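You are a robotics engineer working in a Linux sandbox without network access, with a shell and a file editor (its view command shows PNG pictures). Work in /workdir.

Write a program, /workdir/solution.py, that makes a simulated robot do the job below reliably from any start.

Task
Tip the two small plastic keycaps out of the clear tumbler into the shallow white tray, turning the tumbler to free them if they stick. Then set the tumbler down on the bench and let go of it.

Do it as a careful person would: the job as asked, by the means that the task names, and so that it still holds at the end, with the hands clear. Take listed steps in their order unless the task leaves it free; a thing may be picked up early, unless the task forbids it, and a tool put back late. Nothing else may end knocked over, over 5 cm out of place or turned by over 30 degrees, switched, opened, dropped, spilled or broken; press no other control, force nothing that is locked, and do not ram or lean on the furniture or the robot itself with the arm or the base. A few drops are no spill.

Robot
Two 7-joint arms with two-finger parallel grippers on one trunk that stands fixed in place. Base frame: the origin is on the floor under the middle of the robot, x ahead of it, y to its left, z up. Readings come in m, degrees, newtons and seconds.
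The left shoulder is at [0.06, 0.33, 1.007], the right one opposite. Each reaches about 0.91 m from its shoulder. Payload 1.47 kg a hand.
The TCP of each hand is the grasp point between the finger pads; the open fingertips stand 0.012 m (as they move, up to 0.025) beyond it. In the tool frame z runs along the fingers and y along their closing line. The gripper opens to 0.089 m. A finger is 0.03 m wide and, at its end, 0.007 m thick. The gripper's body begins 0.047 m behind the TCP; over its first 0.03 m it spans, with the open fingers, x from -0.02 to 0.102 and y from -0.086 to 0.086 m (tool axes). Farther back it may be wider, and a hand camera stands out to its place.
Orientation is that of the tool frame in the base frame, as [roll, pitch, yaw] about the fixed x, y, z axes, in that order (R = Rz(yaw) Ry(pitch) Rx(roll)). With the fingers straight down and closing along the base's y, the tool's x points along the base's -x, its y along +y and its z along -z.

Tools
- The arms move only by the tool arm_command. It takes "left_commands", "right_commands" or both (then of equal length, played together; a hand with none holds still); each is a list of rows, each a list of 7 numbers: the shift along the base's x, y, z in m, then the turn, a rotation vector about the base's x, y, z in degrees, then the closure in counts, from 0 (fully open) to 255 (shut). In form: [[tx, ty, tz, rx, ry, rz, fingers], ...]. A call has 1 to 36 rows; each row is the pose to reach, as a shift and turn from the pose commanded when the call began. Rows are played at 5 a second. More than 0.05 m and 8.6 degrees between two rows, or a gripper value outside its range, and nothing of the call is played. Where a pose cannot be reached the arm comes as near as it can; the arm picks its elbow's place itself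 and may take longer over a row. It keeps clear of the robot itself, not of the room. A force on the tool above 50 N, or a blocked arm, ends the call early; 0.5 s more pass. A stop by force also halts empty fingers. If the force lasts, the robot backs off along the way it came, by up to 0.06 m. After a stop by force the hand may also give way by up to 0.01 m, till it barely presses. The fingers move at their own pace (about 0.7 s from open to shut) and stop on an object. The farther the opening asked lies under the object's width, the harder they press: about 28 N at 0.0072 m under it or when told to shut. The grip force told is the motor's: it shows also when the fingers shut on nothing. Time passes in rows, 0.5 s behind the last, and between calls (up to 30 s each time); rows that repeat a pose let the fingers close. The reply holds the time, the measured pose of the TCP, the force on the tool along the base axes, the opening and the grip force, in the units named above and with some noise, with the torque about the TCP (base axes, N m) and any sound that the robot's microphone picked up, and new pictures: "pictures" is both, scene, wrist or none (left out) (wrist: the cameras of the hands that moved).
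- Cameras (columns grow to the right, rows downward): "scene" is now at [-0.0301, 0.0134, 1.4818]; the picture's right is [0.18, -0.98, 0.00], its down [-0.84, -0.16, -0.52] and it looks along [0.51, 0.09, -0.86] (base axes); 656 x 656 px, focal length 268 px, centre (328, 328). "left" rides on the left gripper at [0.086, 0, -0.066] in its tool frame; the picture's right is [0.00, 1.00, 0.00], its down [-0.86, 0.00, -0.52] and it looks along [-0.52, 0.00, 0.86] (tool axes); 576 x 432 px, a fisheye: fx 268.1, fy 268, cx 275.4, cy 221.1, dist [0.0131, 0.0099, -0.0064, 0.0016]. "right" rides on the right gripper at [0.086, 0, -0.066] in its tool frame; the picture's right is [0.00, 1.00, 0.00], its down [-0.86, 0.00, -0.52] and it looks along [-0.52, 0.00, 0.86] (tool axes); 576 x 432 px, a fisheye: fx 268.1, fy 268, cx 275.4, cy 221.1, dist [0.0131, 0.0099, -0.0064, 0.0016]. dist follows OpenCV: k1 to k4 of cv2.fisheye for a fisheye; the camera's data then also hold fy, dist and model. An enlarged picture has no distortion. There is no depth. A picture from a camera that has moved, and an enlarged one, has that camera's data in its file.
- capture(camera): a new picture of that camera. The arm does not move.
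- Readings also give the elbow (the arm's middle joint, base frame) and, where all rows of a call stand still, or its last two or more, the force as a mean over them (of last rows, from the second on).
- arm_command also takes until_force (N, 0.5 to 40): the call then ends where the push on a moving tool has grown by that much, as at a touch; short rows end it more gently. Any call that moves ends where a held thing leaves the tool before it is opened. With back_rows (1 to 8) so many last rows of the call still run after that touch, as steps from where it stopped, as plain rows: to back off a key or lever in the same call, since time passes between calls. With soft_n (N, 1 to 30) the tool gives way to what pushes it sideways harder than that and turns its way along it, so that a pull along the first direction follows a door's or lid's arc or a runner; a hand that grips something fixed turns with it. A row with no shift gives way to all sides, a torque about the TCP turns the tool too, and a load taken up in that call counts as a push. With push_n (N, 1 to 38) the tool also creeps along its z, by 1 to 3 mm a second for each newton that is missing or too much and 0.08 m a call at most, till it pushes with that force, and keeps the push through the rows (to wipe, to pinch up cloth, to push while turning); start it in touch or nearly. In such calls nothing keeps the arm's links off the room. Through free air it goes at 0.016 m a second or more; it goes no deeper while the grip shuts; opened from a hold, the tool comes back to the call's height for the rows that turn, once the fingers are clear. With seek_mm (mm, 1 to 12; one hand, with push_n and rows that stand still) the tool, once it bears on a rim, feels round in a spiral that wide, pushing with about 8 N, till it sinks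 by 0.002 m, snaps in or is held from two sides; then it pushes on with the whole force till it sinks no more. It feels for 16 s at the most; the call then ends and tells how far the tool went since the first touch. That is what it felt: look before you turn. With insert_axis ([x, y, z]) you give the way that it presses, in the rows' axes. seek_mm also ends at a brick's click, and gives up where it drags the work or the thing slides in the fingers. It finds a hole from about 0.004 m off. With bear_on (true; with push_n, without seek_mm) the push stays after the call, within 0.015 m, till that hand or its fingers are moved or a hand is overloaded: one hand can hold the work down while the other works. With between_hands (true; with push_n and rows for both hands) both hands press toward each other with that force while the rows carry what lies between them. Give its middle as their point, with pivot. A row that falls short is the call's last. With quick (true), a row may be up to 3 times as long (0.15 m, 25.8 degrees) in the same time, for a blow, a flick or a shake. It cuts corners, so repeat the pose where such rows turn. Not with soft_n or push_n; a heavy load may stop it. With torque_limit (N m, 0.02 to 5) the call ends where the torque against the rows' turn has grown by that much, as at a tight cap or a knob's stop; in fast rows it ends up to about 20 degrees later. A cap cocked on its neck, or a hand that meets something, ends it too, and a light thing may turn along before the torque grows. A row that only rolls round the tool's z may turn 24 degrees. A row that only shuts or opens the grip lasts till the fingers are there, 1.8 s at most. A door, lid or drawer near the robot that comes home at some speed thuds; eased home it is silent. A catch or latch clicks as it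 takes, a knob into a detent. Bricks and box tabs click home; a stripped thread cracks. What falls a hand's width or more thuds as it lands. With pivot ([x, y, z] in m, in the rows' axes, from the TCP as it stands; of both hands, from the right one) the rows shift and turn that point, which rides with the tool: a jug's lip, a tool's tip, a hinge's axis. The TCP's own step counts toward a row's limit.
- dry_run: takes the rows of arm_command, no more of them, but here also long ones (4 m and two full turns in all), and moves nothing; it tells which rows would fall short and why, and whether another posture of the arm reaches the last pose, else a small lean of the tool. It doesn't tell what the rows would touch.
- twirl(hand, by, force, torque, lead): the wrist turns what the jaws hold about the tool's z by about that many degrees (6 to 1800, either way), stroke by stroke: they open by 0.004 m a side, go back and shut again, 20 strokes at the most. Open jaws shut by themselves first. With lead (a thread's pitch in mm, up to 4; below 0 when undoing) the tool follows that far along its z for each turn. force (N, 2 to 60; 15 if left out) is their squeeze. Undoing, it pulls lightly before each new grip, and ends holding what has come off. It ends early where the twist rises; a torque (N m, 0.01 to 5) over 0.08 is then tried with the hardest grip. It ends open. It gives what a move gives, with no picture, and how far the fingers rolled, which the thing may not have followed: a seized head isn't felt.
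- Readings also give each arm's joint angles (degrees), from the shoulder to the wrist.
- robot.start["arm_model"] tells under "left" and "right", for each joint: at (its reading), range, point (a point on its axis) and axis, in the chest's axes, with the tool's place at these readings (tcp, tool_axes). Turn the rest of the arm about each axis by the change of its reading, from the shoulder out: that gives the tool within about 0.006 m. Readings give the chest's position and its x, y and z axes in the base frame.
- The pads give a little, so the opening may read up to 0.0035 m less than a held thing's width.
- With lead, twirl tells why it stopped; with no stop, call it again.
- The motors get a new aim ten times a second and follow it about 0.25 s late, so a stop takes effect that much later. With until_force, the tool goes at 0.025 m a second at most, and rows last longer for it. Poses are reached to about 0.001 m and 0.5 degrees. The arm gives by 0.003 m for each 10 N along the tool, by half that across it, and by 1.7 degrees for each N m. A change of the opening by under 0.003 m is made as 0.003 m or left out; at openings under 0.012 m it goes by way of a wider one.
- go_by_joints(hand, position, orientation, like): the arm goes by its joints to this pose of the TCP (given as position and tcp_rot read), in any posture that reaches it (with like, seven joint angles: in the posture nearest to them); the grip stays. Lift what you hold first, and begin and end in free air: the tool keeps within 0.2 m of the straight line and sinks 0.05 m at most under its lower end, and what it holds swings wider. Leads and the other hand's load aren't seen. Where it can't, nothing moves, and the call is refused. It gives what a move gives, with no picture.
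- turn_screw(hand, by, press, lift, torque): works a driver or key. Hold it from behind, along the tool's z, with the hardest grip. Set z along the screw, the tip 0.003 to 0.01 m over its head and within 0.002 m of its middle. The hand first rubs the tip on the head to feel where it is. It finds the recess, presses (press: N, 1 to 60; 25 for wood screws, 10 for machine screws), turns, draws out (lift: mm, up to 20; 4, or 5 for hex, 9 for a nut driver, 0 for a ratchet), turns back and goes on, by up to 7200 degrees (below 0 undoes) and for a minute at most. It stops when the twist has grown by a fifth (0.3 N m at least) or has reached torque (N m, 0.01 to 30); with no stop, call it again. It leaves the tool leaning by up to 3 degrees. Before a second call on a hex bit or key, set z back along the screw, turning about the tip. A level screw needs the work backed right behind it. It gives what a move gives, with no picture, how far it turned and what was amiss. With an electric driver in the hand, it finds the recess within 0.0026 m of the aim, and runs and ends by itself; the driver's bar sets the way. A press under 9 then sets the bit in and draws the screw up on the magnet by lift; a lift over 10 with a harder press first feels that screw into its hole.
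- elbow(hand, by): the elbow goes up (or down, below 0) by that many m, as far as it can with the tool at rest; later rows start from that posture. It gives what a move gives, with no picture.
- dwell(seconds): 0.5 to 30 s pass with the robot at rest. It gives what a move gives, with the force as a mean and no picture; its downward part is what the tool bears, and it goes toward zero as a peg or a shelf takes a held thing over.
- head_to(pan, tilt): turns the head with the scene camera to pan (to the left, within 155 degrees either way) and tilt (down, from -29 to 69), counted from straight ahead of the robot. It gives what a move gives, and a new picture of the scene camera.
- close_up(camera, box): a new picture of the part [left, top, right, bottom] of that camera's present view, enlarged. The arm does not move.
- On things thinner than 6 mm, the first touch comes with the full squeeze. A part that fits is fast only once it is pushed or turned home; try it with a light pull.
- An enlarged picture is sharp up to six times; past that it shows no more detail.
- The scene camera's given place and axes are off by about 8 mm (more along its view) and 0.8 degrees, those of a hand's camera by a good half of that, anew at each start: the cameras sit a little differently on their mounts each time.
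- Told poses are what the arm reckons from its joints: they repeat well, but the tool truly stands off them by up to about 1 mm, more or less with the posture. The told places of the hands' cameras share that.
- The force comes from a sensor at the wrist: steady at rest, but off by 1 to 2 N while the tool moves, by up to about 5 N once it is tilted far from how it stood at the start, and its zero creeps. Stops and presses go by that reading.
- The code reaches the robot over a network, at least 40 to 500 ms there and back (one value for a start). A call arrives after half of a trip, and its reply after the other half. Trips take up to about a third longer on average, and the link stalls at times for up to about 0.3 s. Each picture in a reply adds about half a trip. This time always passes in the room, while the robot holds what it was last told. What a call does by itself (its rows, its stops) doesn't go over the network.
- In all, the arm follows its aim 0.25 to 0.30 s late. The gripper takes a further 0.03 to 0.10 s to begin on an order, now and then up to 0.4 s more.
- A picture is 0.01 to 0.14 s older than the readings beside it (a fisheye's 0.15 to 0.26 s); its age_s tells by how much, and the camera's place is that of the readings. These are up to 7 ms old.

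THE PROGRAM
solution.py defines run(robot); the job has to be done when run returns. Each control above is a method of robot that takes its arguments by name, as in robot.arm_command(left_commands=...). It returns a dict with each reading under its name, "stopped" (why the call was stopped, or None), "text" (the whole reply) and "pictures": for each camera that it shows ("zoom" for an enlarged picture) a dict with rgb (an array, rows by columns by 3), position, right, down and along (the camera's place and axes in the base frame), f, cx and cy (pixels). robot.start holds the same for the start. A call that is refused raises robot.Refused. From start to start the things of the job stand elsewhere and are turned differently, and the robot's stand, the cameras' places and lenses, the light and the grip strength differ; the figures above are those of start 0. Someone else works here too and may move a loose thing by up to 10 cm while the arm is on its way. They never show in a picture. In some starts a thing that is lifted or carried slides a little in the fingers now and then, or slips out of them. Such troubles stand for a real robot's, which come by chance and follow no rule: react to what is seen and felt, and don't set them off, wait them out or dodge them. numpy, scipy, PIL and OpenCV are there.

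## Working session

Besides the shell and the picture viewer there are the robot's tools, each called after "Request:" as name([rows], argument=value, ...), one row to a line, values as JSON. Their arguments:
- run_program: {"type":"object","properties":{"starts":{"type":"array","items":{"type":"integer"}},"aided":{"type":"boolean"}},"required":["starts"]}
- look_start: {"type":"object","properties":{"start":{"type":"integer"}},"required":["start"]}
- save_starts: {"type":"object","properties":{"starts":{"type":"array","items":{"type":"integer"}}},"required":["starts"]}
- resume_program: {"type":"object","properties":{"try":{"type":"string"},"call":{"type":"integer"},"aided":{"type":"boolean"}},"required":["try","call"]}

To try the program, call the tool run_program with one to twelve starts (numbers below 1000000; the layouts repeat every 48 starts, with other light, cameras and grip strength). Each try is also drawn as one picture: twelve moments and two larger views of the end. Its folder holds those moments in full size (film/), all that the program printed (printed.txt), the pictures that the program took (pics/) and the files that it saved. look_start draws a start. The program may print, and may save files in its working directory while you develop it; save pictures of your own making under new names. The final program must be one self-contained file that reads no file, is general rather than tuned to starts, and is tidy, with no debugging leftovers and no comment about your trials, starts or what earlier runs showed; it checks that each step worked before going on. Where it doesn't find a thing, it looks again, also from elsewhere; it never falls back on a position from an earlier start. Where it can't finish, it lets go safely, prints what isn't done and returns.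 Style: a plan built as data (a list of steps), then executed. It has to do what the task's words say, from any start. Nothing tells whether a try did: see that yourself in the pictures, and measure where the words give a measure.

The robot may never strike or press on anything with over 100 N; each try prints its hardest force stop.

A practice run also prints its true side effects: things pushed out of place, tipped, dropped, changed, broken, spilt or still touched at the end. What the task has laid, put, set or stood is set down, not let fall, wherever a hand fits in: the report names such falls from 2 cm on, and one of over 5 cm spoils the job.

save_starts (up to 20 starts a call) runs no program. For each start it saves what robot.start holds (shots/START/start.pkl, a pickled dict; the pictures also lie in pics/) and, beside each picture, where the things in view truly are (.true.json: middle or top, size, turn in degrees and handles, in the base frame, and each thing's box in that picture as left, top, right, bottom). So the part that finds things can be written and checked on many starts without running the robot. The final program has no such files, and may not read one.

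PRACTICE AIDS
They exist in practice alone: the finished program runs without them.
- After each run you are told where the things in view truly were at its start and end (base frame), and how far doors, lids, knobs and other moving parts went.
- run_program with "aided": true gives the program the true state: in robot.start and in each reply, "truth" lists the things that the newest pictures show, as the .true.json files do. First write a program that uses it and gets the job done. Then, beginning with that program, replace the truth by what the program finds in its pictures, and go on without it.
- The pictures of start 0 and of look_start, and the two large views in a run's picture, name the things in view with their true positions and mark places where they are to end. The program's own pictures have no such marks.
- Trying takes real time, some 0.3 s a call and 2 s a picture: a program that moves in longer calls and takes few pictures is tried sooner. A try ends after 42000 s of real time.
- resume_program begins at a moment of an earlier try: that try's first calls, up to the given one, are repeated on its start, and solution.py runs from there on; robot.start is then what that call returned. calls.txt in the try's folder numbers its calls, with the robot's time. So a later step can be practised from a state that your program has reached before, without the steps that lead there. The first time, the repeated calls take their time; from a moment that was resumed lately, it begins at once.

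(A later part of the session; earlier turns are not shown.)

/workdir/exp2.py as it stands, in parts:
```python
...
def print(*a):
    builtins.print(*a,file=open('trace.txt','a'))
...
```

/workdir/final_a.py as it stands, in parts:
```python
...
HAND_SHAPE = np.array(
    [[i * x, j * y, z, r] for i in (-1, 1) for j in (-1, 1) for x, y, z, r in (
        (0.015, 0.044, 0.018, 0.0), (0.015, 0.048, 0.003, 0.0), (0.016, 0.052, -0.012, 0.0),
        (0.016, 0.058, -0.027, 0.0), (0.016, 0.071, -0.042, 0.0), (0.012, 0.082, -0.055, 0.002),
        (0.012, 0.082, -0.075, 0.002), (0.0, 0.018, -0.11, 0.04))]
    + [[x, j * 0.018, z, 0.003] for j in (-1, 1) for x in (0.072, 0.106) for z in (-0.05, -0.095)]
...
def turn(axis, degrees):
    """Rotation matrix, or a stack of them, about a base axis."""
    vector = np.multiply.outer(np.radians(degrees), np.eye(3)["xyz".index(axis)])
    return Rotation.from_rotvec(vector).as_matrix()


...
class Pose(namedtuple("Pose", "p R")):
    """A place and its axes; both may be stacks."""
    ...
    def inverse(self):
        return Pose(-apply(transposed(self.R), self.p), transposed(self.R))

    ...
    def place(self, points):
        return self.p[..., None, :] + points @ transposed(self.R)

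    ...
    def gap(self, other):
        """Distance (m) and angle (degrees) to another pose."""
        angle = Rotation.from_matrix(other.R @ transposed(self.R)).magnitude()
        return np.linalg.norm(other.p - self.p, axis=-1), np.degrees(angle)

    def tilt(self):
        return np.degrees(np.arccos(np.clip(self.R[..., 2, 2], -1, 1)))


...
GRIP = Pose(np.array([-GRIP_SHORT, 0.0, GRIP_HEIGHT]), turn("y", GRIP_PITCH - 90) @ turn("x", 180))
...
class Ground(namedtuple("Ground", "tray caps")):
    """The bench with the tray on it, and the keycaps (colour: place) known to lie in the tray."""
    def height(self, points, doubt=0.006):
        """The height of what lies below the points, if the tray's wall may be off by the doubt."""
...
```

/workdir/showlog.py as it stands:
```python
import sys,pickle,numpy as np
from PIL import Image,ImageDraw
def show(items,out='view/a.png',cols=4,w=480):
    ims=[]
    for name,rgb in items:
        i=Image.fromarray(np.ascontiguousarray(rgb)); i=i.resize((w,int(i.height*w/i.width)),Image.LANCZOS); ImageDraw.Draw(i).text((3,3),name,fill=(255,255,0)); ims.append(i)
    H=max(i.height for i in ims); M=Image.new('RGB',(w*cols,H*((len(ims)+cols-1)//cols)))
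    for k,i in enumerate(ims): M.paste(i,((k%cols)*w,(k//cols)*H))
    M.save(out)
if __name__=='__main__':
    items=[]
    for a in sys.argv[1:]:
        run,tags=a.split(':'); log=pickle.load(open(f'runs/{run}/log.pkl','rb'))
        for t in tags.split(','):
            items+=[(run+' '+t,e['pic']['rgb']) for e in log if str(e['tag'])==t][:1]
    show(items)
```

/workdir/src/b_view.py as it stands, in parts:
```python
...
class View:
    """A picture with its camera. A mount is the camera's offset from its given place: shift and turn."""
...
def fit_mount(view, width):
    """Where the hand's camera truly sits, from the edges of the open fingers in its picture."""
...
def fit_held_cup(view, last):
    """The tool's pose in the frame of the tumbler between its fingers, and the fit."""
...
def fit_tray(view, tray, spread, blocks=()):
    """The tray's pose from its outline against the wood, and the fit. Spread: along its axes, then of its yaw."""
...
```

```bash
cd /workdir && sed -n 800,1160p solution.py
```

```text
    [(tilt, 0) for tilt in np.arange(TILT_BRINK + 3, TILT_POUR + 1, 3)],
    [(98, 0), (104, 0), (108, 30), (113, 0), (118, 30), (123, 0), (128, 30), (131, 0)],
    [(98, 0), (104, 0), (110, 60), (118, 0), (126, 60), (134, 0), (142, 60), (150, 0)],
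]


class Job:
    """What is known about the things, and the steps of the plan."""

    def __init__(self, robot):
        self.robot = robot
        self.hands = {side: Hand(robot, side) for side in SIDE}
        self.pours = list(POURS)          # those not yet used
        self.head_error = np.zeros(3)     # how far things truly lie from where the head sees them
        self.failed = []                  # the grips from which the tray could not be reached
        self.regrips = 0
        self.tipped = self.over = False   # whether a pour has been made; whether nothing more is to be tried
        self.cup = self.ground = self.doubt = self.clutter = None
        self.hand = self.rest = self.grip = None        # the hand at work, where it came from and how it grips
        self.held = self.pour = None                    # the tool in the tumbler's frame while that is held
        self.trail = []                                 # the poses through which the tumbler has been carried

    # ------------------------------------------------------------ looking

    def zoom(self, wide, pixel, half):
        """An enlarged view from the head, round this pixel of its wide view."""
        low = np.clip(pixel - half, 0, np.array(wide.grey.shape[::-1]) - 2 * half).astype(int)
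        reply = self.robot.close_up(camera="scene", box=[*low.tolist(), *(low + 2 * half).tolist()])
        return View(reply["pictures"]["zoom"])

    def lookouts(self):
        """Pairs of a view of the bench and, from the head, the wide view that it is a part of."""
        for pan, tilt in HEAD_LOOKS:
            wide = View(self.robot.head_to(pan=pan, tilt=tilt)["pictures"]["scene"])
            yield self.zoom(wide, wide.centre, int(wide.focal[0] / 2)), wide
        for hand in self.hands.values():
            hand.swing(LOOKOUT)
            view = hand.look()
            hand.swing(PARKED)
            yield view, None

    def anchor(self, cup):
        """Take this as the tumbler's place, and move what the head saw along with it."""
        shift, self.cup = cup - self.cup, cup
        self.ground = Ground(self.ground.tray.shifted(shift).at_height(cup[2]),
                             {colour: place + shift for colour, place in self.ground.caps.items()})
        self.clutter.shift(shift)
        return shift

    def sight_cup(self):
        """The standing tumbler's place as the working hand sees it, and how far that is from the expected one."""
        for _ in range(2):
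            cup = find_cup(self.hand.look(), self.cup, 0.18)
            if cup is not None:
                return cup, np.linalg.norm((cup - self.cup)[:2])
        raise Trouble("the hand's camera does not show the tumbler")

    def watch(self, tray=False, caps=False):
        """See how the tumbler lies in the fingers and, if asked, where the tray is and what lies in it."""
        view = self.hand.look()
        if not HELD_WIDTH[0] < self.hand.width < HELD_WIDTH[1]:
            self.held = None
            self.ground.caps.clear()
            raise Trouble("the tumbler is not in the fingers")
        held, fit = fit_held_cup(view, self.held)
        distance, angle = held.gap(self.held)
        if fit.support > 0.6 and (distance > 0.0015 or angle > 1.5):
            self.held = held
        blocks = [(view.tool @ self.held.inverse()).place(CUP_SHAPE)]
        if tray:
            pose, self.doubt = follow_tray(view, self.ground.tray, self.doubt, self.cup[2], blocks)
            self.ground = self.ground._replace(tray=pose)
        if caps:
            self.ground.caps.update(caps_in_tray(view, self.ground.tray, blocks))
        return view, fit.support > 0.6

    def mind_grip(self):
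        """Give up this grip if the tumbler has slid far in it, or has crept toward the fingertips."""
        distance, angle = self.held.gap(GRIP)
        if (distance > 0.02 or angle > 18 or GRIP.p[0] - self.held.p[0] > 0.008) and self.regrips < REGRIPS:
            self.regrips += 1
            raise Trouble("the tumbler has slid in the fingers and needs a new grip")

    def missing(self):
        return [colour for colour in CAPS if self.ground is None or colour not in self.ground.caps]

    # ------------------------------------------------------------ the steps

    def clear_view(self):
        self.withdraw()
        for hand in self.hands.values():
            hand.swing(PARKED)

    def survey(self):
        """Find the tumbler, the tray and any keycaps in it; look on while something is missing."""
        cup = tray = first = None
        caps, counted = {}, self.ground.caps if self.ground else {}
        for view, wide in self.lookouts():
            first = first or view
            foot = find_cup(view, WORK_MIDDLE, WORK_HALF)
            seen = find_tray(view, WORK_MIDDLE if foot is None else np.r_[WORK_MIDDLE[:2], foot[2]], WORK_HALF)
            cup, tray = foot if cup is None else cup, tray or seen
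            if seen and self.tipped:
                caps.update(caps_in_tray(self.zoom(wide, wide.project(seen.p), 40) if wide else view, seen))
            if caps:
                # From the head, one keycap may hide the other, which the hand's camera has counted.
                caps = {**counted, **caps}
            if cup is not None and tray and (len(caps) == len(CAPS) or not self.tipped):
                break
        self.cup, self.ground, self.doubt = cup, tray and Ground(tray, caps), TRAY_UNSEEN
        if cup is None or tray is None:
            raise Trouble("no standing tumbler is in sight" if cup is None else "the tray is not in sight")
        self.clutter = Clutter(first, cup, tray)
        self.anchor(cup * (1 - UP) + BENCH * UP + self.head_error)
        self.over = not (self.missing() and self.pours)

    def hover(self):
        """Choose the hand and the side to grip from, and bring that hand above the tumbler."""
        arms = {side: hand.model for side, hand in self.hands.items()}
        grips = rank_grips(arms, self.cup, self.ground, self.clutter)
        if not grips:
            # A tray that seems just out of reach may be nearer than the head makes out.
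            nearer = self.ground._replace(tray=self.ground.tray.shifted(-HEAD_DOUBT * level(0)))
            grips = rank_grips(arms, self.cup, nearer, self.clutter)
        grips.sort(key=lambda grip: any(grip.side == old.side and abs(grip.yaw - old.yaw) < 8 for old in self.failed))
        for grip in grips[:8]:
            self.hand, self.grip = self.hands[grip.side], grip
            self.rest = self.hand.pose, self.hand.joints[0]
            if self.hand.go_by_joints(approach_poses(self.cup, grip.yaw)[2], grip.joints):
                return
        raise Trouble("neither hand can both grip the tumbler and pour from it")

    def reach(self):
        """Look at the tumbler from above; choose the grip anew if it stands well away from the expected place."""
        for _ in range(3):
            self.hover()
            cup, off = self.sight_cup()
            if off < HEAD_DOUBT:
                self.head_error += self.anchor(cup)
                return
            self.cup = cup
            self.withdraw()
        raise Trouble("the tumbler does not stay in its place")

    def descend(self):
        """Come down in front of the tumbler, making sure on the way that it still stands there."""
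        for part in (0.55, 1.0):
            _, near, high = approach_poses(self.cup, self.grip.yaw)
            self.hand.go([high.toward(near, part)])
            self.cup, off = self.sight_cup()
            if off > 0.01:
                raise Trouble("the tumbler is not where it was")

    def take(self):
        """Close the fingers round the tumbler, a little higher up if the tray lies under the hand."""
        grip, near, _ = approach_poses(self.cup, self.grip.yaw)
        higher = max(self.ground.hand_rise(grip, HEAD_DOUBT), 0) * UP
        self.hand.go([near, grip.shifted(higher)], length=0.012)
        self.hand.set_fingers(SHUT)
        self.held, self.trail = GRIP.shifted(higher), []
        if not self.watch()[1]:
            raise Trouble("the tumbler's rim does not show between the fingers")

    def lift(self):
        self.hand.go([self.ground.aloft(self.hand.pose, self.held)], length=0.01)
        self.watch(tray=True)

    def choose_pour(self):
        hand = self.hand
        start = Pose(hand.pose.p[None], hand.pose.R[None])
        ranked = rank_pours(hand.model, hand.joints, start, np.zeros(1), self.ground, self.held, self.clutter, 200)
        for _, _, pour in ranked[:3] + ranked[3::8]:
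            look, *tipping = tipping_path(self.ground, pour, self.held)
            if hand.can_follow(carry_path(hand.model, hand.pose, look) + tipping):
                return pour
        self.failed.append(self.grip)
        raise Trouble("the tray cannot be reached with this grip")

    def carry(self):
        """Bring the tumbler over the tray and lean it, leg by leg, choosing anew when something has shifted."""
        chosen_for = None
        for _ in range(24):
            self.mind_grip()
            state = self.ground.tray, self.held
            if chosen_for is None or any(np.greater(a.gap(b), (0.005, 4)).any() for a, b in zip(state, chosen_for)):
                self.pour, chosen_for = self.choose_pour(), state
            look = look_pose(self.ground, self.pour, self.held)
            if np.less(self.hand.pose.gap(look), (0.006, 3)).all():
                break
            self.trail.append(self.hand.pose)
            self.leg(self.hand.steps(carry_path(self.hand.model, self.hand.pose, look), *LEG)[0])
        else:
            raise Trouble("the tumbler has not come to rest over the tray")
        if self.doubt[:2].max() > 0.006:
            raise Trouble("the tray is not where it was")

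    def leg(self, pose):
        self.hand.go([self.ground.aloft(pose, self.held)], length=0.014, degrees=4.0)
        self.watch(tray=True)

    def way_to_mark(self, tilt, twist, above):
        """The path to a mark of the pour, with the rim low over the tray. A twist takes the hand over the top."""
        ground, held = self.ground, self.held
        pour = self.pour._replace(spin=self.pour.spin - np.copysign(twist, self.pour.spin))
        lowest = max(lip_height(pour_pose(ground, pour, TILT_LOW, held), held), ground.tray.p[2] + LIP_LEAST)
        goal = pour_pose(ground, pour, tilt, held)
        goal = goal.shifted((max(lowest - lip_height(goal, held), 0) + above) * UP)
        path = [self.hand.pose] + between(self.hand.pose, goal, 4)
        return [pose.shifted(max(ground.rise(pose, held), 0) * UP) for pose in path]

    def lean(self, tilt, twist=0.0, above=0.0, degrees=2.0):
        """Go to a mark of the pour, with as much of its twist as the arm can make; rise a little at a touch."""
        hand = self.hand
        for part in (1.0, 0.5, 0.0) if twist else (0.0,):
            path = self.way_to_mark(tilt, part * twist, above)
            planned = tilt <= TILT_POUR and not part
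            if planned or (hand.is_easy(path, self.cup[2]) and hand.can_follow(path)):
                if not hand.move(path, 0.003, degrees, until_force=6):
                    self.watch()
                    hand.go([hand.pose.shifted(0.005 * UP)], length=0.003)
                return

    def pour_out(self, marks):
        """Pour slowly and low, so that the keycaps do not hop out."""
        for tilt, above in ((74, 0.012), (86, 0.005), (TILT_BRINK, 0.0)):
            self.lean(tilt, above=above, degrees=2.5 if tilt < TILT_BRINK else 0.6)
            self.watch(tray=tilt < 80)
        self.tipped = True
        for tilt, twist in marks:
            self.lean(tilt, twist, degrees=1.5 if twist else 0.2 if tilt <= TILT_POUR else 1.0)
            self.watch()

    def tilt_back(self):
        """Lean the tumbler back, counting the keycaps in the tray. True if a missing one rides along in the tumbler."""
        self.hand.go([self.hand.pose.shifted(0.02 * UP)], length=0.0015)
        for tilt in (TILT_LOW, 76):
            self.lean(tilt, above=0.02, degrees=3.0)
            view, _ = self.watch(caps=True)
        before = caps_in_cup(view, self.held)
        self.hand.go([look_pose(self.ground, self.pour, self.held)], length=0.014, degrees=4.0)
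        view, _ = self.watch(tray=True, caps=True)
        after = caps_in_cup(view, self.held)
        return any(np.linalg.norm(after[colour] - before[colour]) < 0.008
                   for colour in self.missing() if colour in before and colour in after)

    def tip(self):
        """Pour; while a keycap sticks in the tumbler, pour again, more steeply and turning it."""
        self.pour_out(self.pours.pop(0))
        while self.tilt_back() and self.pours:
            self.carry()
            self.pour_out(self.pours.pop(0))

    def carry_back(self):
        """Go back along the way that the tumbler came."""
        while self.held is not None and self.trail:
            self.leg(self.trail.pop())

    def set_down(self):
        """Stand the tumbler upright on the free spot nearest to where it stood."""
        if self.held is None:
            return
        spots = self.cup + square(0.015, 7).reshape(-1, 3)
        distance = np.linalg.norm(spots - self.cup, axis=1)
        free = self.clutter.is_free(spots) | (distance == 0)
        free &= tray_distance(self.ground.tray, spots) > CUP_FOOT + 0.01
        stand = Pose(spots[np.argmin(distance + ~free)], turn("z", self.grip.yaw))
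        for _ in range(3):
            held = self.held
            for part in (0.0, 0.5, 1.0):
                tool = (stand @ held).toward(Pose((stand @ held).p, stand.R @ GRIP.R), part)
                foot = tool.shifted((self.cup[2] - (tool @ held.inverse()).place(CUP_SHAPE)[:, 2].min()) * UP)
                if self.ground.rise(foot, held) < 0.005 and self.hand.can_follow([foot.shifted(0.015 * UP), foot]):
                    break
            self.hand.move([foot.shifted(0.015 * UP)], 0.008, 3.0)
            view, _ = self.watch()
            if self.held is held:
                break
        left = caps_in_cup(view, self.held)
        for colour in left:
            self.ground.caps.pop(colour, None)
        if self.tipped and not left:
            self.pours = []
        if self.hand.move([foot.shifted(-0.008 * UP)], 0.003, until_force=4):
            raise Trouble("the tumbler has not met the bench")

    def let_go(self):
        if self.hand and self.hand.fingers != OPEN:
            self.hand.set_fingers(OPEN)
            self.held = None
            if self.hand.width < HELD_WIDTH[1]:
                raise Trouble("the fingers have not opened")

    def withdraw(self):
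        """Draw the hand back along its fingers, then up and away to where it came from."""
        if self.hand is None:
            return
        hand, clear = self.hand, self.cup[2] + CLEAR_HEIGHT
        if hand.pose.p[2] < self.cup[2] + CUP_HEIGHT:
            hand.move([hand.pose.shifted(-0.08 * hand.pose.R[:, 2])], 0.012)
        if hand.pose.p[2] < clear - 0.02:
            hand.move([hand.pose.at_height(clear)])
        if hand.pose.p[2] < clear - 0.06:
            raise Trouble("the hand is not clear of the tumbler")
        self.hand = None
        hand.go_by_joints(*self.rest)

    def check(self):
        self.survey()
        if self.missing():
            raise Trouble(f"no {' or '.join(self.missing())} keycap shows in the tray")


Step = namedtuple("Step", "name action")

PUT_AWAY = [
    Step("carry the tumbler back", Job.carry_back),
    Step("set it down", Job.set_down),
    Step("let go of it", Job.let_go),
    Step("withdraw the hand", Job.withdraw),
]
PLAN = [
    Step("move the arms out of the view", Job.clear_view),
    Step("find the tumbler and the tray", Job.survey),
    Step("reach over the tumbler", Job.reach),
    Step("come down to it", Job.descend),
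    Step("grip it", Job.take),
    Step("lift it", Job.lift),
    Step("carry it to the tray", Job.carry),
    Step("tip the keycaps out", Job.tip),
    *PUT_AWAY,
    Step("check the result", Job.check),
]


def attempt(job, step):
    """Carry out a step; say so if it did not work."""
    try:
        step.action(job)
    except (Trouble, job.robot.Refused) as trouble:
        print(f"Could not {step.name}: {trouble}.")
        return False
    return True


def run(robot):
    """Go through the plan; after a failed step, put the tumbler away safely and begin again."""
    job = Job(robot)
    for _ in range(ROUNDS):
        if not all(attempt(job, step) for step in PLAN if not job.over):
            for step in PUT_AWAY:
                attempt(job, step)
    for colour in job.missing():
        print(f"Not done: the {colour} keycap is not seen in the tray.")
    if job.cup is None:
        print("Not done: the tumbler is not seen standing on the bench.")
    elif not job.missing():
        print("Done: both keycaps lie in the tray and the tumbler stands on the bench.")
```

Request:
run_program(starts=[390,393,397,401,407,410,415,417])

```text
start 390: the program ran to its end; ended at 158 s after 112 calls; force stops 0; side effects: none; picture: runs/022_start390/film.png
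truly, at the start (base frame, m): tumbler middle [0.7, 0.12, 0.786], turned 180.0 degrees; weighing tray middle [0.689, -0.187, 0.747], turned 57.0 degrees
truly, at the end (base frame, m): tumbler middle [0.7, 0.118, 0.786], turned -178.0 degrees; weighing tray middle [0.689, -0.187, 0.747], turned 57.0 degrees; spare keycap middle [0.686, -0.185, 0.749], turned 162.0 degrees; spare keycap middle [0.69, -0.174, 0.751], turned 162.0 degrees
truly, parts that move: small computer's power button slides from 0 (shut) to 2 (open) mm: -0 at the start, -0 to -0 on the way, -0 at the end; ink pad lid turns from 0 (shut) to 178 (open) degrees: 178 at the start, 178 to 178 on the way, 178 at the end; charger lid turns from 0 (shut) to 110 (open) degrees: -0 at the start, -0 to -0 on the way, -0 at the end
Done: both keycaps lie in the tray and the tumbler stands on the bench.

start 393: the program ran to its end; ended at 127 s after 95 calls; force stops 0; side effects: none; picture: runs/022_start393/film.png
truly, at the start (base frame, m): tumbler middle [0.75, 0.07, 0.786], turned 180.0 degrees; weighing tray middle [0.625, -0.098, 0.747], turned 164.0 degrees
truly, at the end (base frame, m): tumbler middle [0.749, 0.071, 0.786], turned -173.0 degrees; weighing tray middle [0.625, -0.098, 0.747], turned 164.0 degrees; spare keycap middle [0.626, -0.111, 0.751], turned -119.0 degrees; spare keycap middle [0.624, -0.096, 0.751], turned -59.0 degrees
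truly, parts that move: charger lid turns from 0 (shut) to 110 (open) degrees: -0 at the start, -0 to -0 on the way, -0 at the end
Done: both keycaps lie in the tray and the tumbler stands on the bench.

start 397: the program ran to its end; ended at 149 s after 91 calls; force stops 0; side effects: none; picture: runs/022_start397/film.png
truly, at the start (base frame, m): tumbler middle [0.7, 0.12, 0.786], turned 180.0 degrees; weighing tray middle [0.788, -0.05, 0.747], turned -139.0 degrees
truly, at the end (base frame, m): tumbler middle [0.7, 0.121, 0.786], turned -176.0 degrees; weighing tray middle [0.788, -0.05, 0.747], turned -139.0 degrees; spare keycap middle [0.788, -0.068, 0.751], turned 148.0 degrees; spare keycap middle [0.795, -0.053, 0.749], turned 142.0 degrees
truly, parts that move: charger lid turns from 0 (shut) to 110 (open) degrees: -0 at the start, -0 to -0 on the way, -0 at the end; small computer's power button slides from 0 (shut) to 2 (open) mm: -0 at the start, -0 to -0 on the way, -0 at the end; ink pad lid turns from 0 (shut) to 178 (open) degrees: 178 at the start, 178 to 178 on the way, 178 at the end
Done: both keycaps lie in the tray and the tumbler stands on the bench.

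start 401: the program ran to its end; ended at 155 s after 99 calls; force stops 0; side effects: none; picture: runs/022_start401/film.png
truly, at the start (base frame, m): tumbler middle [0.7, 0.17, 0.786], turned 180.0 degrees; weighing tray middle [0.568, -0.076, 0.747], turned -32.0 degrees
truly, at the end (base frame, m): tumbler middle [0.7, 0.171, 0.786], turned 179.0 degrees; weighing tray middle [0.568, -0.076, 0.747], turned -32.0 degrees; spare keycap middle [0.561, -0.078, 0.751], turned -40.0 degrees; spare keycap middle [0.577, -0.078, 0.751], turned -50.0 degrees
truly, parts that move: charger lid turns from 0 (shut) to 110 (open) degrees: -0 at the start, -0 to -0 on the way, -0 at the end
Done: both keycaps lie in the tray and the tumbler stands on the bench.

start 407: the program ran to its end; ended at 140 s after 95 calls; force stops 0; side effects: none; picture: runs/022_start407/film.png
truly, at the start (base frame, m): tumbler middle [0.7, 0.12, 0.786], turned 180.0 degrees; weighing tray middle [0.723, -0.083, 0.747], turned -164.0 degrees
truly, at the end (base frame, m): tumbler middle [0.699, 0.119, 0.786], turned -180.0 degrees; weighing tray middle [0.722, -0.085, 0.747], turned -164.0 degrees; spare keycap middle [0.739, -0.069, 0.751], turned 28.0 degrees; spare keycap middle [0.724, -0.066, 0.751], turned 94.0 degrees
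truly, parts that move: charger lid turns from 0 (shut) to 110 (open) degrees: -0 at the start, -0 to -0 on the way, -0 at the end; small computer's power button slides from 0 (shut) to 2 (open) mm: -0 at the start, -0 to -0 on the way, -0 at the end; ink pad lid turns from 0 (shut) to 178 (open) degrees: 178 at the start, 178 to 178 on the way, 178 at the end
Done: both keycaps lie in the tray and the tumbler stands on the bench.

start 410: the program ran to its end; ended at 110 s after 82 calls; force stops 0; side effects: none; picture: runs/022_start410/film.png
truly, at the start (base frame, m): tumbler middle [0.7, 0.12, 0.786], turned 180.0 degrees; weighing tray middle [0.851, 0.117, 0.747], turned 125.0 degrees
truly, at the end (base frame, m): tumbler middle [0.699, 0.119, 0.786], turned -179.0 degrees; weighing tray middle [0.851, 0.117, 0.747], turned 125.0 degrees; spare keycap middle [0.848, 0.13, 0.751], turned 103.0 degrees; spare keycap middle [0.822, 0.149, 0.751], turned 153.0 degrees
truly, parts that move: charger lid turns from 0 (shut) to 110 (open) degrees: -0 at the start, -0 to -0 on the way, -0 at the end; small computer's power button slides from 0 (shut) to 2 (open) mm: -0 at the start, -0 to -0 on the way, -0 at the end
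Done: both keycaps lie in the tray and the tumbler stands on the bench.

start 415: the program ran to its end; ended at 125 s after 95 calls; force stops 0; side effects: none; picture: runs/022_start415/film.png
truly, at the start (base frame, m): tumbler middle [0.7, 0.12, 0.786], turned 180.0 degrees; weighing tray middle [0.565, 0.028, 0.747], turned -32.0 degrees
truly, at the end (base frame, m): tumbler middle [0.7, 0.119, 0.786], turned 174.0 degrees; weighing tray middle [0.565, 0.028, 0.747], turned -32.0 degrees; spare keycap middle [0.584, 0.02, 0.749], turned -38.0 degrees; spare keycap middle [0.563, 0.018, 0.751], turned -44.0 degrees
truly, parts that move: charger lid turns from 0 (shut) to 110 (open) degrees: -0 at the start, -0 to -0 on the way, -0 at the end
Done: both keycaps lie in the tray and the tumbler stands on the bench.

start 417: the program ran to its end; ended at 135 s after 90 calls; force stops 0; side effects: none; picture: runs/022_start417/film.png
truly, at the start (base frame, m): tumbler middle [0.7, 0.07, 0.786], turned 180.0 degrees; weighing tray middle [0.901, -0.038, 0.747], turned -64.0 degrees
truly, at the end (base frame, m): tumbler middle [0.699, 0.069, 0.786], turned -179.0 degrees; weighing tray middle [0.901, -0.038, 0.747], turned -64.0 degrees; spare keycap middle [0.867, -0.036, 0.751], turned -60.0 degrees; spare keycap middle [0.887, -0.024, 0.751], turned -65.0 degrees
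truly, parts that move: small computer's power button slides from 0 (shut) to 2 (open) mm: -0 at the start, -0 to -0 on the way, -0 at the end
Done: both keycaps lie in the tray and the tumbler stands on the bench.
```

```bash
cd /workdir && cat runs/022_start407/calls.txt | cut -c1-170 | sed -n 1,100p; cat runs/022_start407/printed.txt
```

```text
1 3.2 s arm_command
2 7.7 s arm_command
3 8.9 s head_to
4 9.2 s close_up
5 17.6 s go_by_joints
6 17.8 s capture
7 19.9 s arm_command
8 20.0 s capture
9 21.8 s arm_command
10 22.0 s capture
11 24.4 s arm_command
12 26.1 s arm_command
13 26.2 s capture
14 28.2 s arm_command
15 28.3 s capture
16 29.2 s dry_run
17 30.7 s arm_command
18 30.9 s capture
19 31.6 s dry_run
20 33.1 s arm_command
21 33.3 s capture
22 35.0 s arm_command
23 35.2 s capture
24 37.0 s arm_command
25 37.1 s capture
26 38.8 s arm_command
27 39.0 s capture
28 40.7 s arm_command
29 40.9 s capture
30 42.6 s arm_command
31 42.8 s capture
32 45.0 s arm_command
33 45.1 s capture
34 47.3 s arm_command
35 47.5 s capture
36 49.6 s arm_command
37 49.8 s capture
38 52.3 s arm_command
39 52.5 s capture
40 54.6 s arm_command
41 54.8 s capture
42 58.1 s arm_command
43 58.3 s capture
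44 62.2 s arm_command
45 62.4 s capture
46 66.9 s arm_command
47 67.1 s capture
48 71.6 s arm_command
49 71.8 s capture
50 76.0 s arm_command
51 76.1 s capture
52 79.8 s arm_command
53 79.9 s capture
54 84.3 s arm_command
55 84.5 s capture
56 89.0 s arm_command
57 89.1 s capture
58 93.1 s arm_command
59 95.3 s arm_command
60 95.5 s capture
61 98.3 s arm_command
62 98.5 s capture
63 100.6 s arm_command
64 100.8 s capture
65 103.0 s arm_command
66 103.1 s capture
67 105.2 s arm_command
68 105.3 s capture
69 107.5 s arm_command
70 107.6 s capture
71 109.3 s arm_command
72 109.5 s capture
73 111.2 s arm_command
74 111.3 s capture
75 113.0 s arm_command
76 113.2 s capture
77 114.9 s arm_command
78 115.1 s capture
79 116.8 s arm_command
80 116.9 s capture
81 118.7 s arm_command
82 118.8 s capture
83 120.6 s arm_command
84 120.8 s capture
85 121.2 s dry_run
86 122.9 s arm_command
87 123.0 s capture
88 125.5 s arm_command
89 127.0 s arm_command
90 129.3 s arm_command
91 131.6 s arm_command
92 137.2 s go_by_joints
93 138.3 s head_to
94 138.6 s close_up
95 139.5 s close_up
Done: both keycaps lie in the tray and the tumbler stands on the bench.
```

View /workdir/runs/022_start407/film.png

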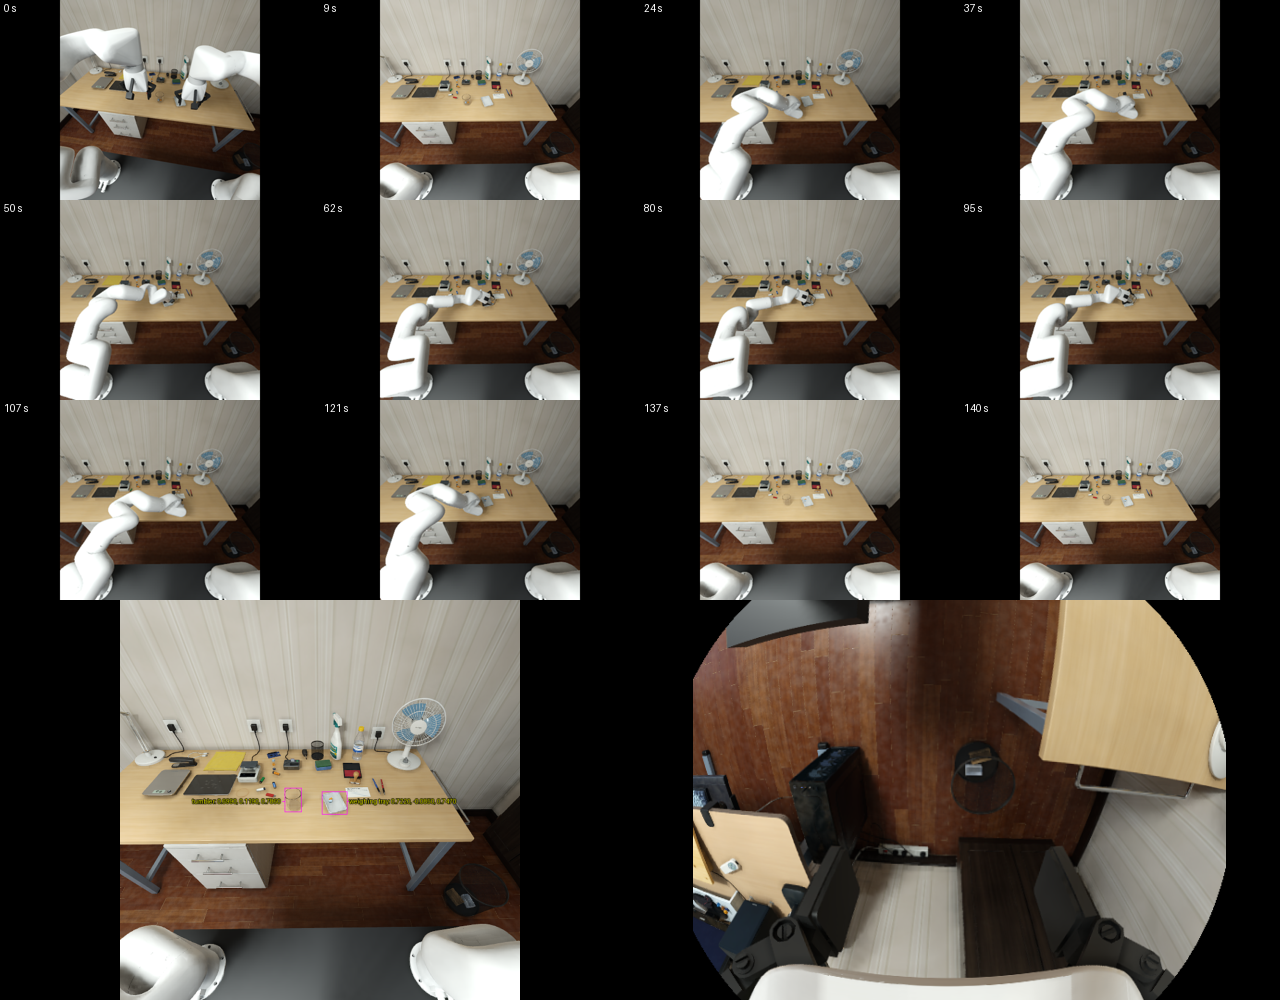

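```bash
cd /workdir && cat pv.py; ls runs/022_start407/pics | head -80 | tr '\n' ' '; python3 pv.py 022_start407 39 41 43 45 49 53 57 60 62
```

```text
import sys,glob,cv2,numpy as np
from showlog import show
d='runs/'+sys.argv[1]
calls=[l.split() for l in open(d+'/calls.txt')]; shots=[int(c[0]) for c in calls if c[3] in('capture','head_to','close_up')]
files=[f for f in sorted(glob.glob(d+'/pics/*.png')) if '/000_' not in f]
assert len(files)==len(shots),(len(files),len(shots))
m=dict(zip(shots,files))
if __name__=='__main__':
    show([(n,cv2.imread(m[int(n)])[...,::-1].copy()) for n in sys.argv[2:]],w=400)
000_left.json 000_left.png 000_right.json 000_right.png 000_scene.json 000_scene.png 004_scene.json 004_scene.png 005_zoom.json 005_zoom.png 008_left.json 008_left.png 010_left.json 010_left.png 012_left.json 012_left.png 016_left.json 016_left.png 018_left.json 018_left.png 022_left.json 022_left.png 025_left.json 025_left.png 027_left.json 027_left.png 030_left.json 030_left.png 032_left.json 032_left.png 034_left.json 034_left.png 037_left.json 037_left.png 039_left.json 039_left.png 041_left.json 041_left.png 044_left.json 044_left.png 046_left.json 046_left.png 049_left.json 049_left.png 051_left.json 051_left.png 054_left.json 054_left.png 056_left.json 056_left.png 059_left.json 059_left.png 061_left.json 061_left.png 064_left.json 064_left.png 066_left.json 066_left.png 069_left.json 069_left.png 073_left.json 073_left.png 075_left.json 075_left.png 078_left.json 078_left.png 080_left.json 080_left.png 082_left.json 082_left.png 085_left.json 085_left.png 087_left.json 087_left.png 089_left.json 089_left.png 091_left.json 091_left.png 094_left.json 094_left.png 
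```

View /workdir/view/a.png

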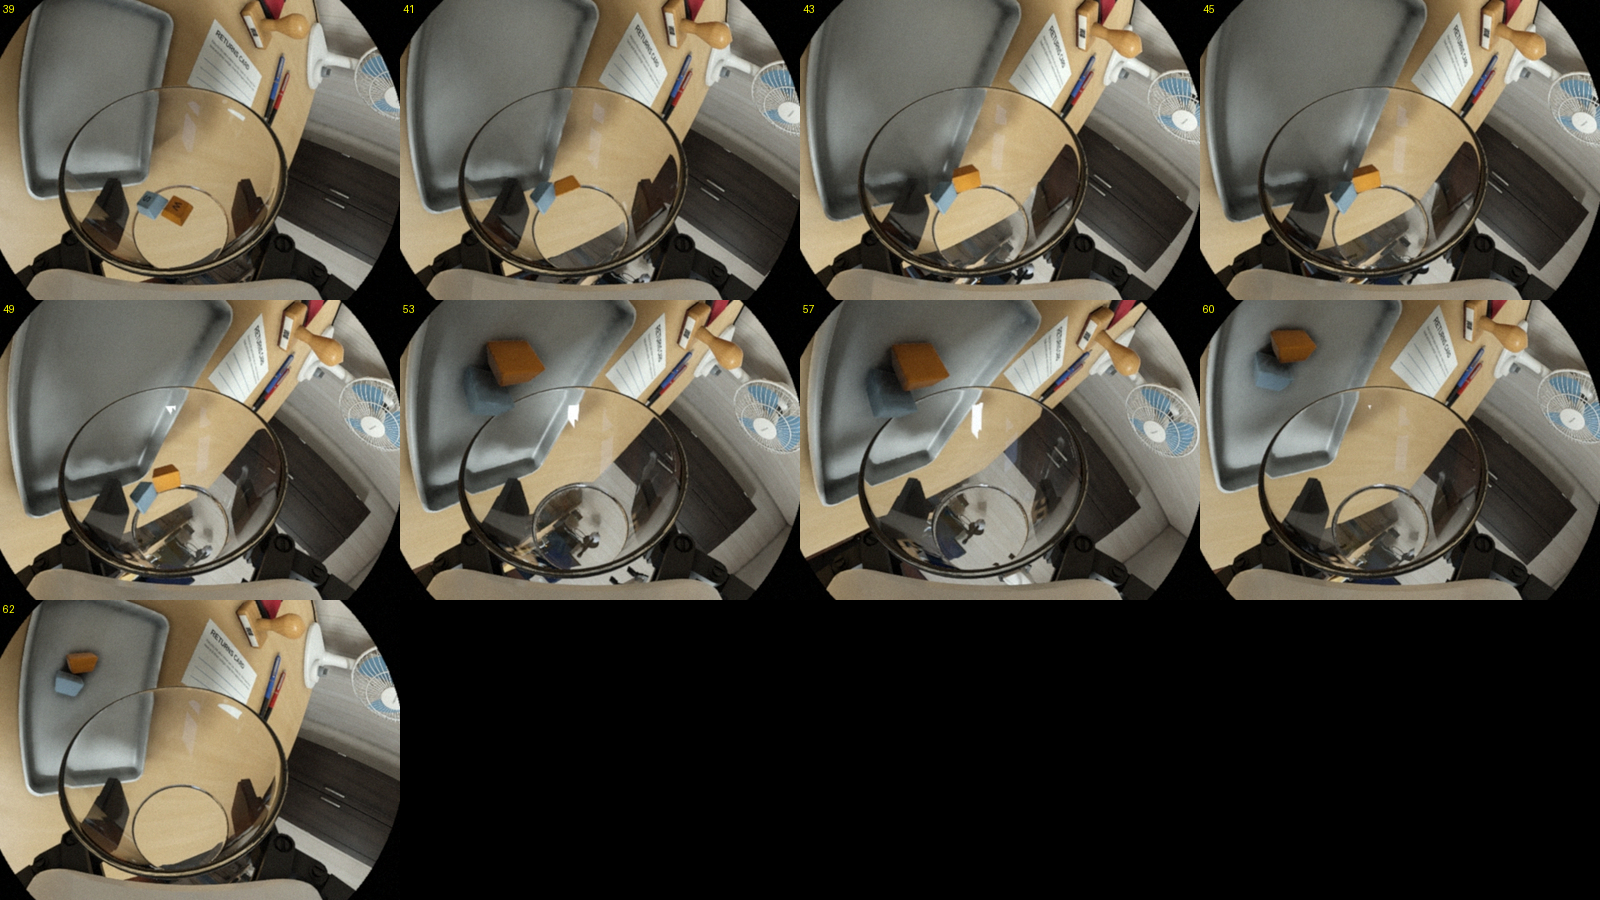

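```bash
cd /workdir && cat runs/022_start407/pics/008_left.json; cat > chk407.py <<'EOF'
import sys,json,glob,cv2,numpy as np
import solution as S
d='runs/022_start407'
calls=[l.split() for l in open(d+'/calls.txt')]; shots=[int(c[0]) for c in calls if c[3] in('capture','head_to','close_up')]
files=[f for f in sorted(glob.glob(d+'/pics/*.png')) if '/000_' not in f]
m=dict(zip(shots,files))
def load(n):
    j=json.load(open(m[n][:-4]+'.json')); j['rgb']=cv2.imread(m[n])[...,::-1].copy(); return j
import pickle
j0=json.load(open(d+'/pics/000_left.json'))
print(j0.keys())
EOF
python3 chk407.py; ls runs/022_start407
```

```text
{"position": [0.5623, 0.0698, 1.0791], "right": [0.4578, -0.889, 0.0014], "down": [-0.6728, -0.3475, -0.6532], "along": [0.5812, 0.2981, -0.7572], "f": 268.1, "cx": 275.4, "cy": 221.1, "fy": 268.0, "dist": [0.0131, 0.0099, -0.0064, 0.0016], "model": "fisheye", "age_s": 0.2}dict_keys(['position', 'right', 'down', 'along', 'f', 'cx', 'cy', 'fy', 'dist', 'model', 'age_s'])
calls.txt
film
film.png
pics
printed.txt
solution.py
```

```bash
cd /workdir && cat >> chk407.py <<'EOF'
from scipy.spatial.transform import Rotation
a=np.radians(31.2)
Rc=np.array([[0,1,0],[-np.cos(a),0,-np.sin(a)],[-np.sin(a),0,np.cos(a)]]).T
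cam=S.Pose(np.array([0.086,0,-0.066]),Rc)
def view(n):
    v=S.View(load(n)); v.camera=S.Pose(v.camera.p,Rotation.from_matrix(v.camera.R).as_matrix()); v.tool=v.camera@cam.inverse(); return v
v=view(6); f=S.fit_mount(v,0.0887); mount=f.values; print('mount',mount.round(4),f.support)
true=S.Pose(np.array([0.723,-0.083,0.74]),S.turn('z',-164))
held=S.GRIP
for n in [n for n in shots if 13<=n<=80]:
    v=view(n); v.mount=mount
    held,fit=S.fit_held_cup(v,held)
    cup=v.tool@held.inverse(); glass=cup.place(S.CUP_SHAPE)
    t,ft=S.fit_tray(v,true,np.array([.004,.004,.0005,2]),[glass])
    g=S.Ground(true,{})
    hand=v.tool.place(S.HAND_SHAPE[:,:3]); hc=hand[:,2]-S.HAND_SHAPE[:,3]-g.height(hand,0.003); gc=glass[:,2]-g.height(glass,0.0015)
    print(n,'tilt %.0f'%cup.tilt(),'tray',((t.p-true.p)*1000).round(1),'%.1f'%ft.values[3],'sup %.2f seen %.2f'%(ft.support,ft.seen),'hand clr %.1f (%d) glass clr %.1f'%(hc.min()*1000,hc.argmin(),gc.min()*1000),'held',((held.p-S.GRIP.p)*1000).round(1),'%.1f'%held.gap(S.GRIP)[1])
EOF
python3 chk407.py
```

```text
dict_keys(['position', 'right', 'down', 'along', 'f', 'cx', 'cy', 'fy', 'dist', 'model', 'age_s'])
mount [ 0.0076  0.0032  0.0037  0.      0.0021 -0.0022] 1.0
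13 tilt 0 tray [1.  0.7 0. ] -0.1 sup 1.00 seen 0.16 hand clr 10.5 (40) glass clr -1.2 held [-1.2  0.2 -0.2] 0.4
15 tilt 0 tray [1.5 1.  0. ] 0.3 sup 1.00 seen 0.15 hand clr 49.5 (44) glass clr 37.7 held [-0.8  0.3 -0.3] 0.1
18 tilt 0 tray [ 1.5  1.7 -0. ] 0.0 sup 1.00 seen 0.27 hand clr 49.7 (44) glass clr 37.6 held [-0.9  0.3 -0.3] 0.1
21 tilt 0 tray [ 1.1  1.7 -0. ] 0.1 sup 1.00 seen 0.31 hand clr 48.7 (44) glass clr 37.0 held [-0.9  0.3 -0.4] 0.2
23 tilt 0 tray [1.2 1.1 0. ] 0.1 sup 1.00 seen 0.19 hand clr 41.1 (8) glass clr 33.7 held [-0.9  0.2 -0.4] 0.2
25 tilt 0 tray [0. 0. 0.] 0.0 sup 0.00 seen 0.00 hand clr 48.9 (44) glass clr 23.2 held [-0.9  0.3 -0.4] 0.1
27 tilt 0 tray [0. 0. 0.] 0.0 sup 0.00 seen 0.00 hand clr 48.4 (44) glass clr 22.6 held [-1.1  0.4 -0.3] 0.2
29 tilt 1 tray [0. 0. 0.] 0.0 sup 0.00 seen 0.00 hand clr 48.5 (44) glass clr 23.0 held [-1.1  0.2 -0.3] 0.3
31 tilt 9 tray [0. 0. 0.] 0.0 sup 0.00 seen 0.00 hand clr 49.8 (0) glass clr 26.4 held [-1.2  0.3 -0.3] 0.3
33 tilt 25 tray [1.  0.2 0. ] -0.2 sup 1.00 seen 0.07 hand clr 48.8 (0) glass clr 27.4 held [-1.3  0.2 -0.2] 0.4
35 tilt 41 tray [ 1.6 -0.3  0. ] 0.4 sup 1.00 seen 0.40 hand clr 40.9 (0) glass clr 25.2 held [-1.3  0.1 -0.1] 0.5
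37 tilt 58 tray [ 1.  -0.9 -0. ] 0.3 sup 1.00 seen 0.60 hand clr 31.2 (0) glass clr 23.5 held [-1.   0.2 -0.2] 0.3
39 tilt 74 tray [ 0.9 -0.8 -0.2] 0.5 sup 0.93 seen 0.40 hand clr 19.6 (0) glass clr 15.0 held [-1.   0.2 -0.3] 0.3
41 tilt 86 tray [ 2.3  0.1 -0.2] 1.1 sup 0.97 seen 0.29 hand clr 11.4 (0) glass clr 8.3 held [-1.1  0.1 -0.3] 0.3
43 tilt 92 tray [-0.5  0.5  0. ] 0.1 sup 0.96 seen 0.27 hand clr 4.2 (16) glass clr 4.3 held [-1.1  0.2 -0.3] 0.3
45 tilt 95 tray [-0.7 -0.3 -0.1] 0.0 sup 0.96 seen 0.27 hand clr 3.5 (16) glass clr 3.8 held [-1.   0.1 -0.3] 0.5
47 tilt 97 tray [-1.  -2.2 -0. ] 0.0 sup 0.96 seen 0.27 hand clr 4.6 (16) glass clr 2.6 held [-1.3  0.2 -0.2] 0.5
49 tilt 103 tray [-0.4 -2.1 -0.1] 0.1 sup 0.93 seen 0.28 hand clr 8.2 (16) glass clr 2.1 held [-1.4  0.3 -0.4] 1.3
51 tilt 105 tray [-0.8 -2.2 -0.1] 0.4 sup 0.90 seen 0.31 hand clr 11.6 (16) glass clr 4.3 held [-0.8  0.4 -0.4] 0.1
53 tilt 107 tray [-0.6 -2.3 -0.2] 0.3 sup 0.94 seen 0.33 hand clr 13.4 (16) glass clr 4.1 held [-1.2  0.3 -0.3] 0.5
55 tilt 109 tray [-0.5 -2.5 -0.2] -0.0 sup 0.97 seen 0.35 hand clr 16.2 (16) glass clr 4.6 held [-1.7  0.1 -0. ] 1.1
57 tilt 113 tray [-0.3 -2.5 -0.4] 0.2 sup 0.95 seen 0.37 hand clr 13.1 (34) glass clr 4.1 held [-1.2  0.3 -0.3] 0.5
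60 tilt 98 tray [ 1.1 -1.  -0.1] 0.2 sup 0.97 seen 0.30 hand clr 27.1 (16) glass clr 24.8 held [-1.3  0.2 -0.3] 0.7
62 tilt 75 tray [-0.5 -2.7 -0.2] 0.5 sup 0.90 seen 0.42 hand clr 26.5 (0) glass clr 22.2 held [-1.1  0.1 -0.3] 0.6
64 tilt 58 tray [-0.1 -3.1 -0.1] 0.2 sup 1.00 seen 0.60 hand clr 30.6 (0) glass clr 24.7 held [-1.1  0.1 -0.3] 0.7
66 tilt 41 tray [ 0.2 -2.2 -0. ] 0.2 sup 1.00 seen 0.39 hand clr 39.7 (0) glass clr 24.4 held [-1.2  0.1 -0.2] 0.8
68 tilt 24 tray [-0.4 -1.9 -0. ] -0.3 sup 1.00 seen 0.06 hand clr 47.6 (0) glass clr 26.2 held [-1.3  0.2 -0.2] 0.9
70 tilt 8 tray [0. 0. 0.] 0.0 sup 0.00 seen 0.00 hand clr 50.5 (0) glass clr 27.6 held [-1.2  0.3 -0.3] 0.8
72 tilt 1 tray [0. 0. 0.] 0.0 sup 0.00 seen 0.00 hand clr 49.0 (44) glass clr 22.9 held [-1.3  0.2 -0.2] 0.9
74 tilt 1 tray [0. 0. 0.] 0.0 sup 0.00 seen 0.00 hand clr 49.2 (44) glass clr 23.2 held [-1.2  0.3 -0.3] 0.7
76 tilt 1 tray [0. 0. 0.] 0.0 sup 0.00 seen 0.00 hand clr 48.6 (44) glass clr 23.2 held [-1.   0.2 -0.3] 0.6
78 tilt 0 tray [ 1.1 -1.   0. ] -0.2 sup 1.00 seen 0.19 hand clr 41.2 (8) glass clr 33.6 held [-1.   0.2 -0.3] 0.7
80 tilt 0 tray [ 1.3 -0.1  0. ] -0.0 sup 1.00 seen 0.32 hand clr 50.2 (40) glass clr 38.1 held [-1.   0.2 -0.3] 0.6
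```

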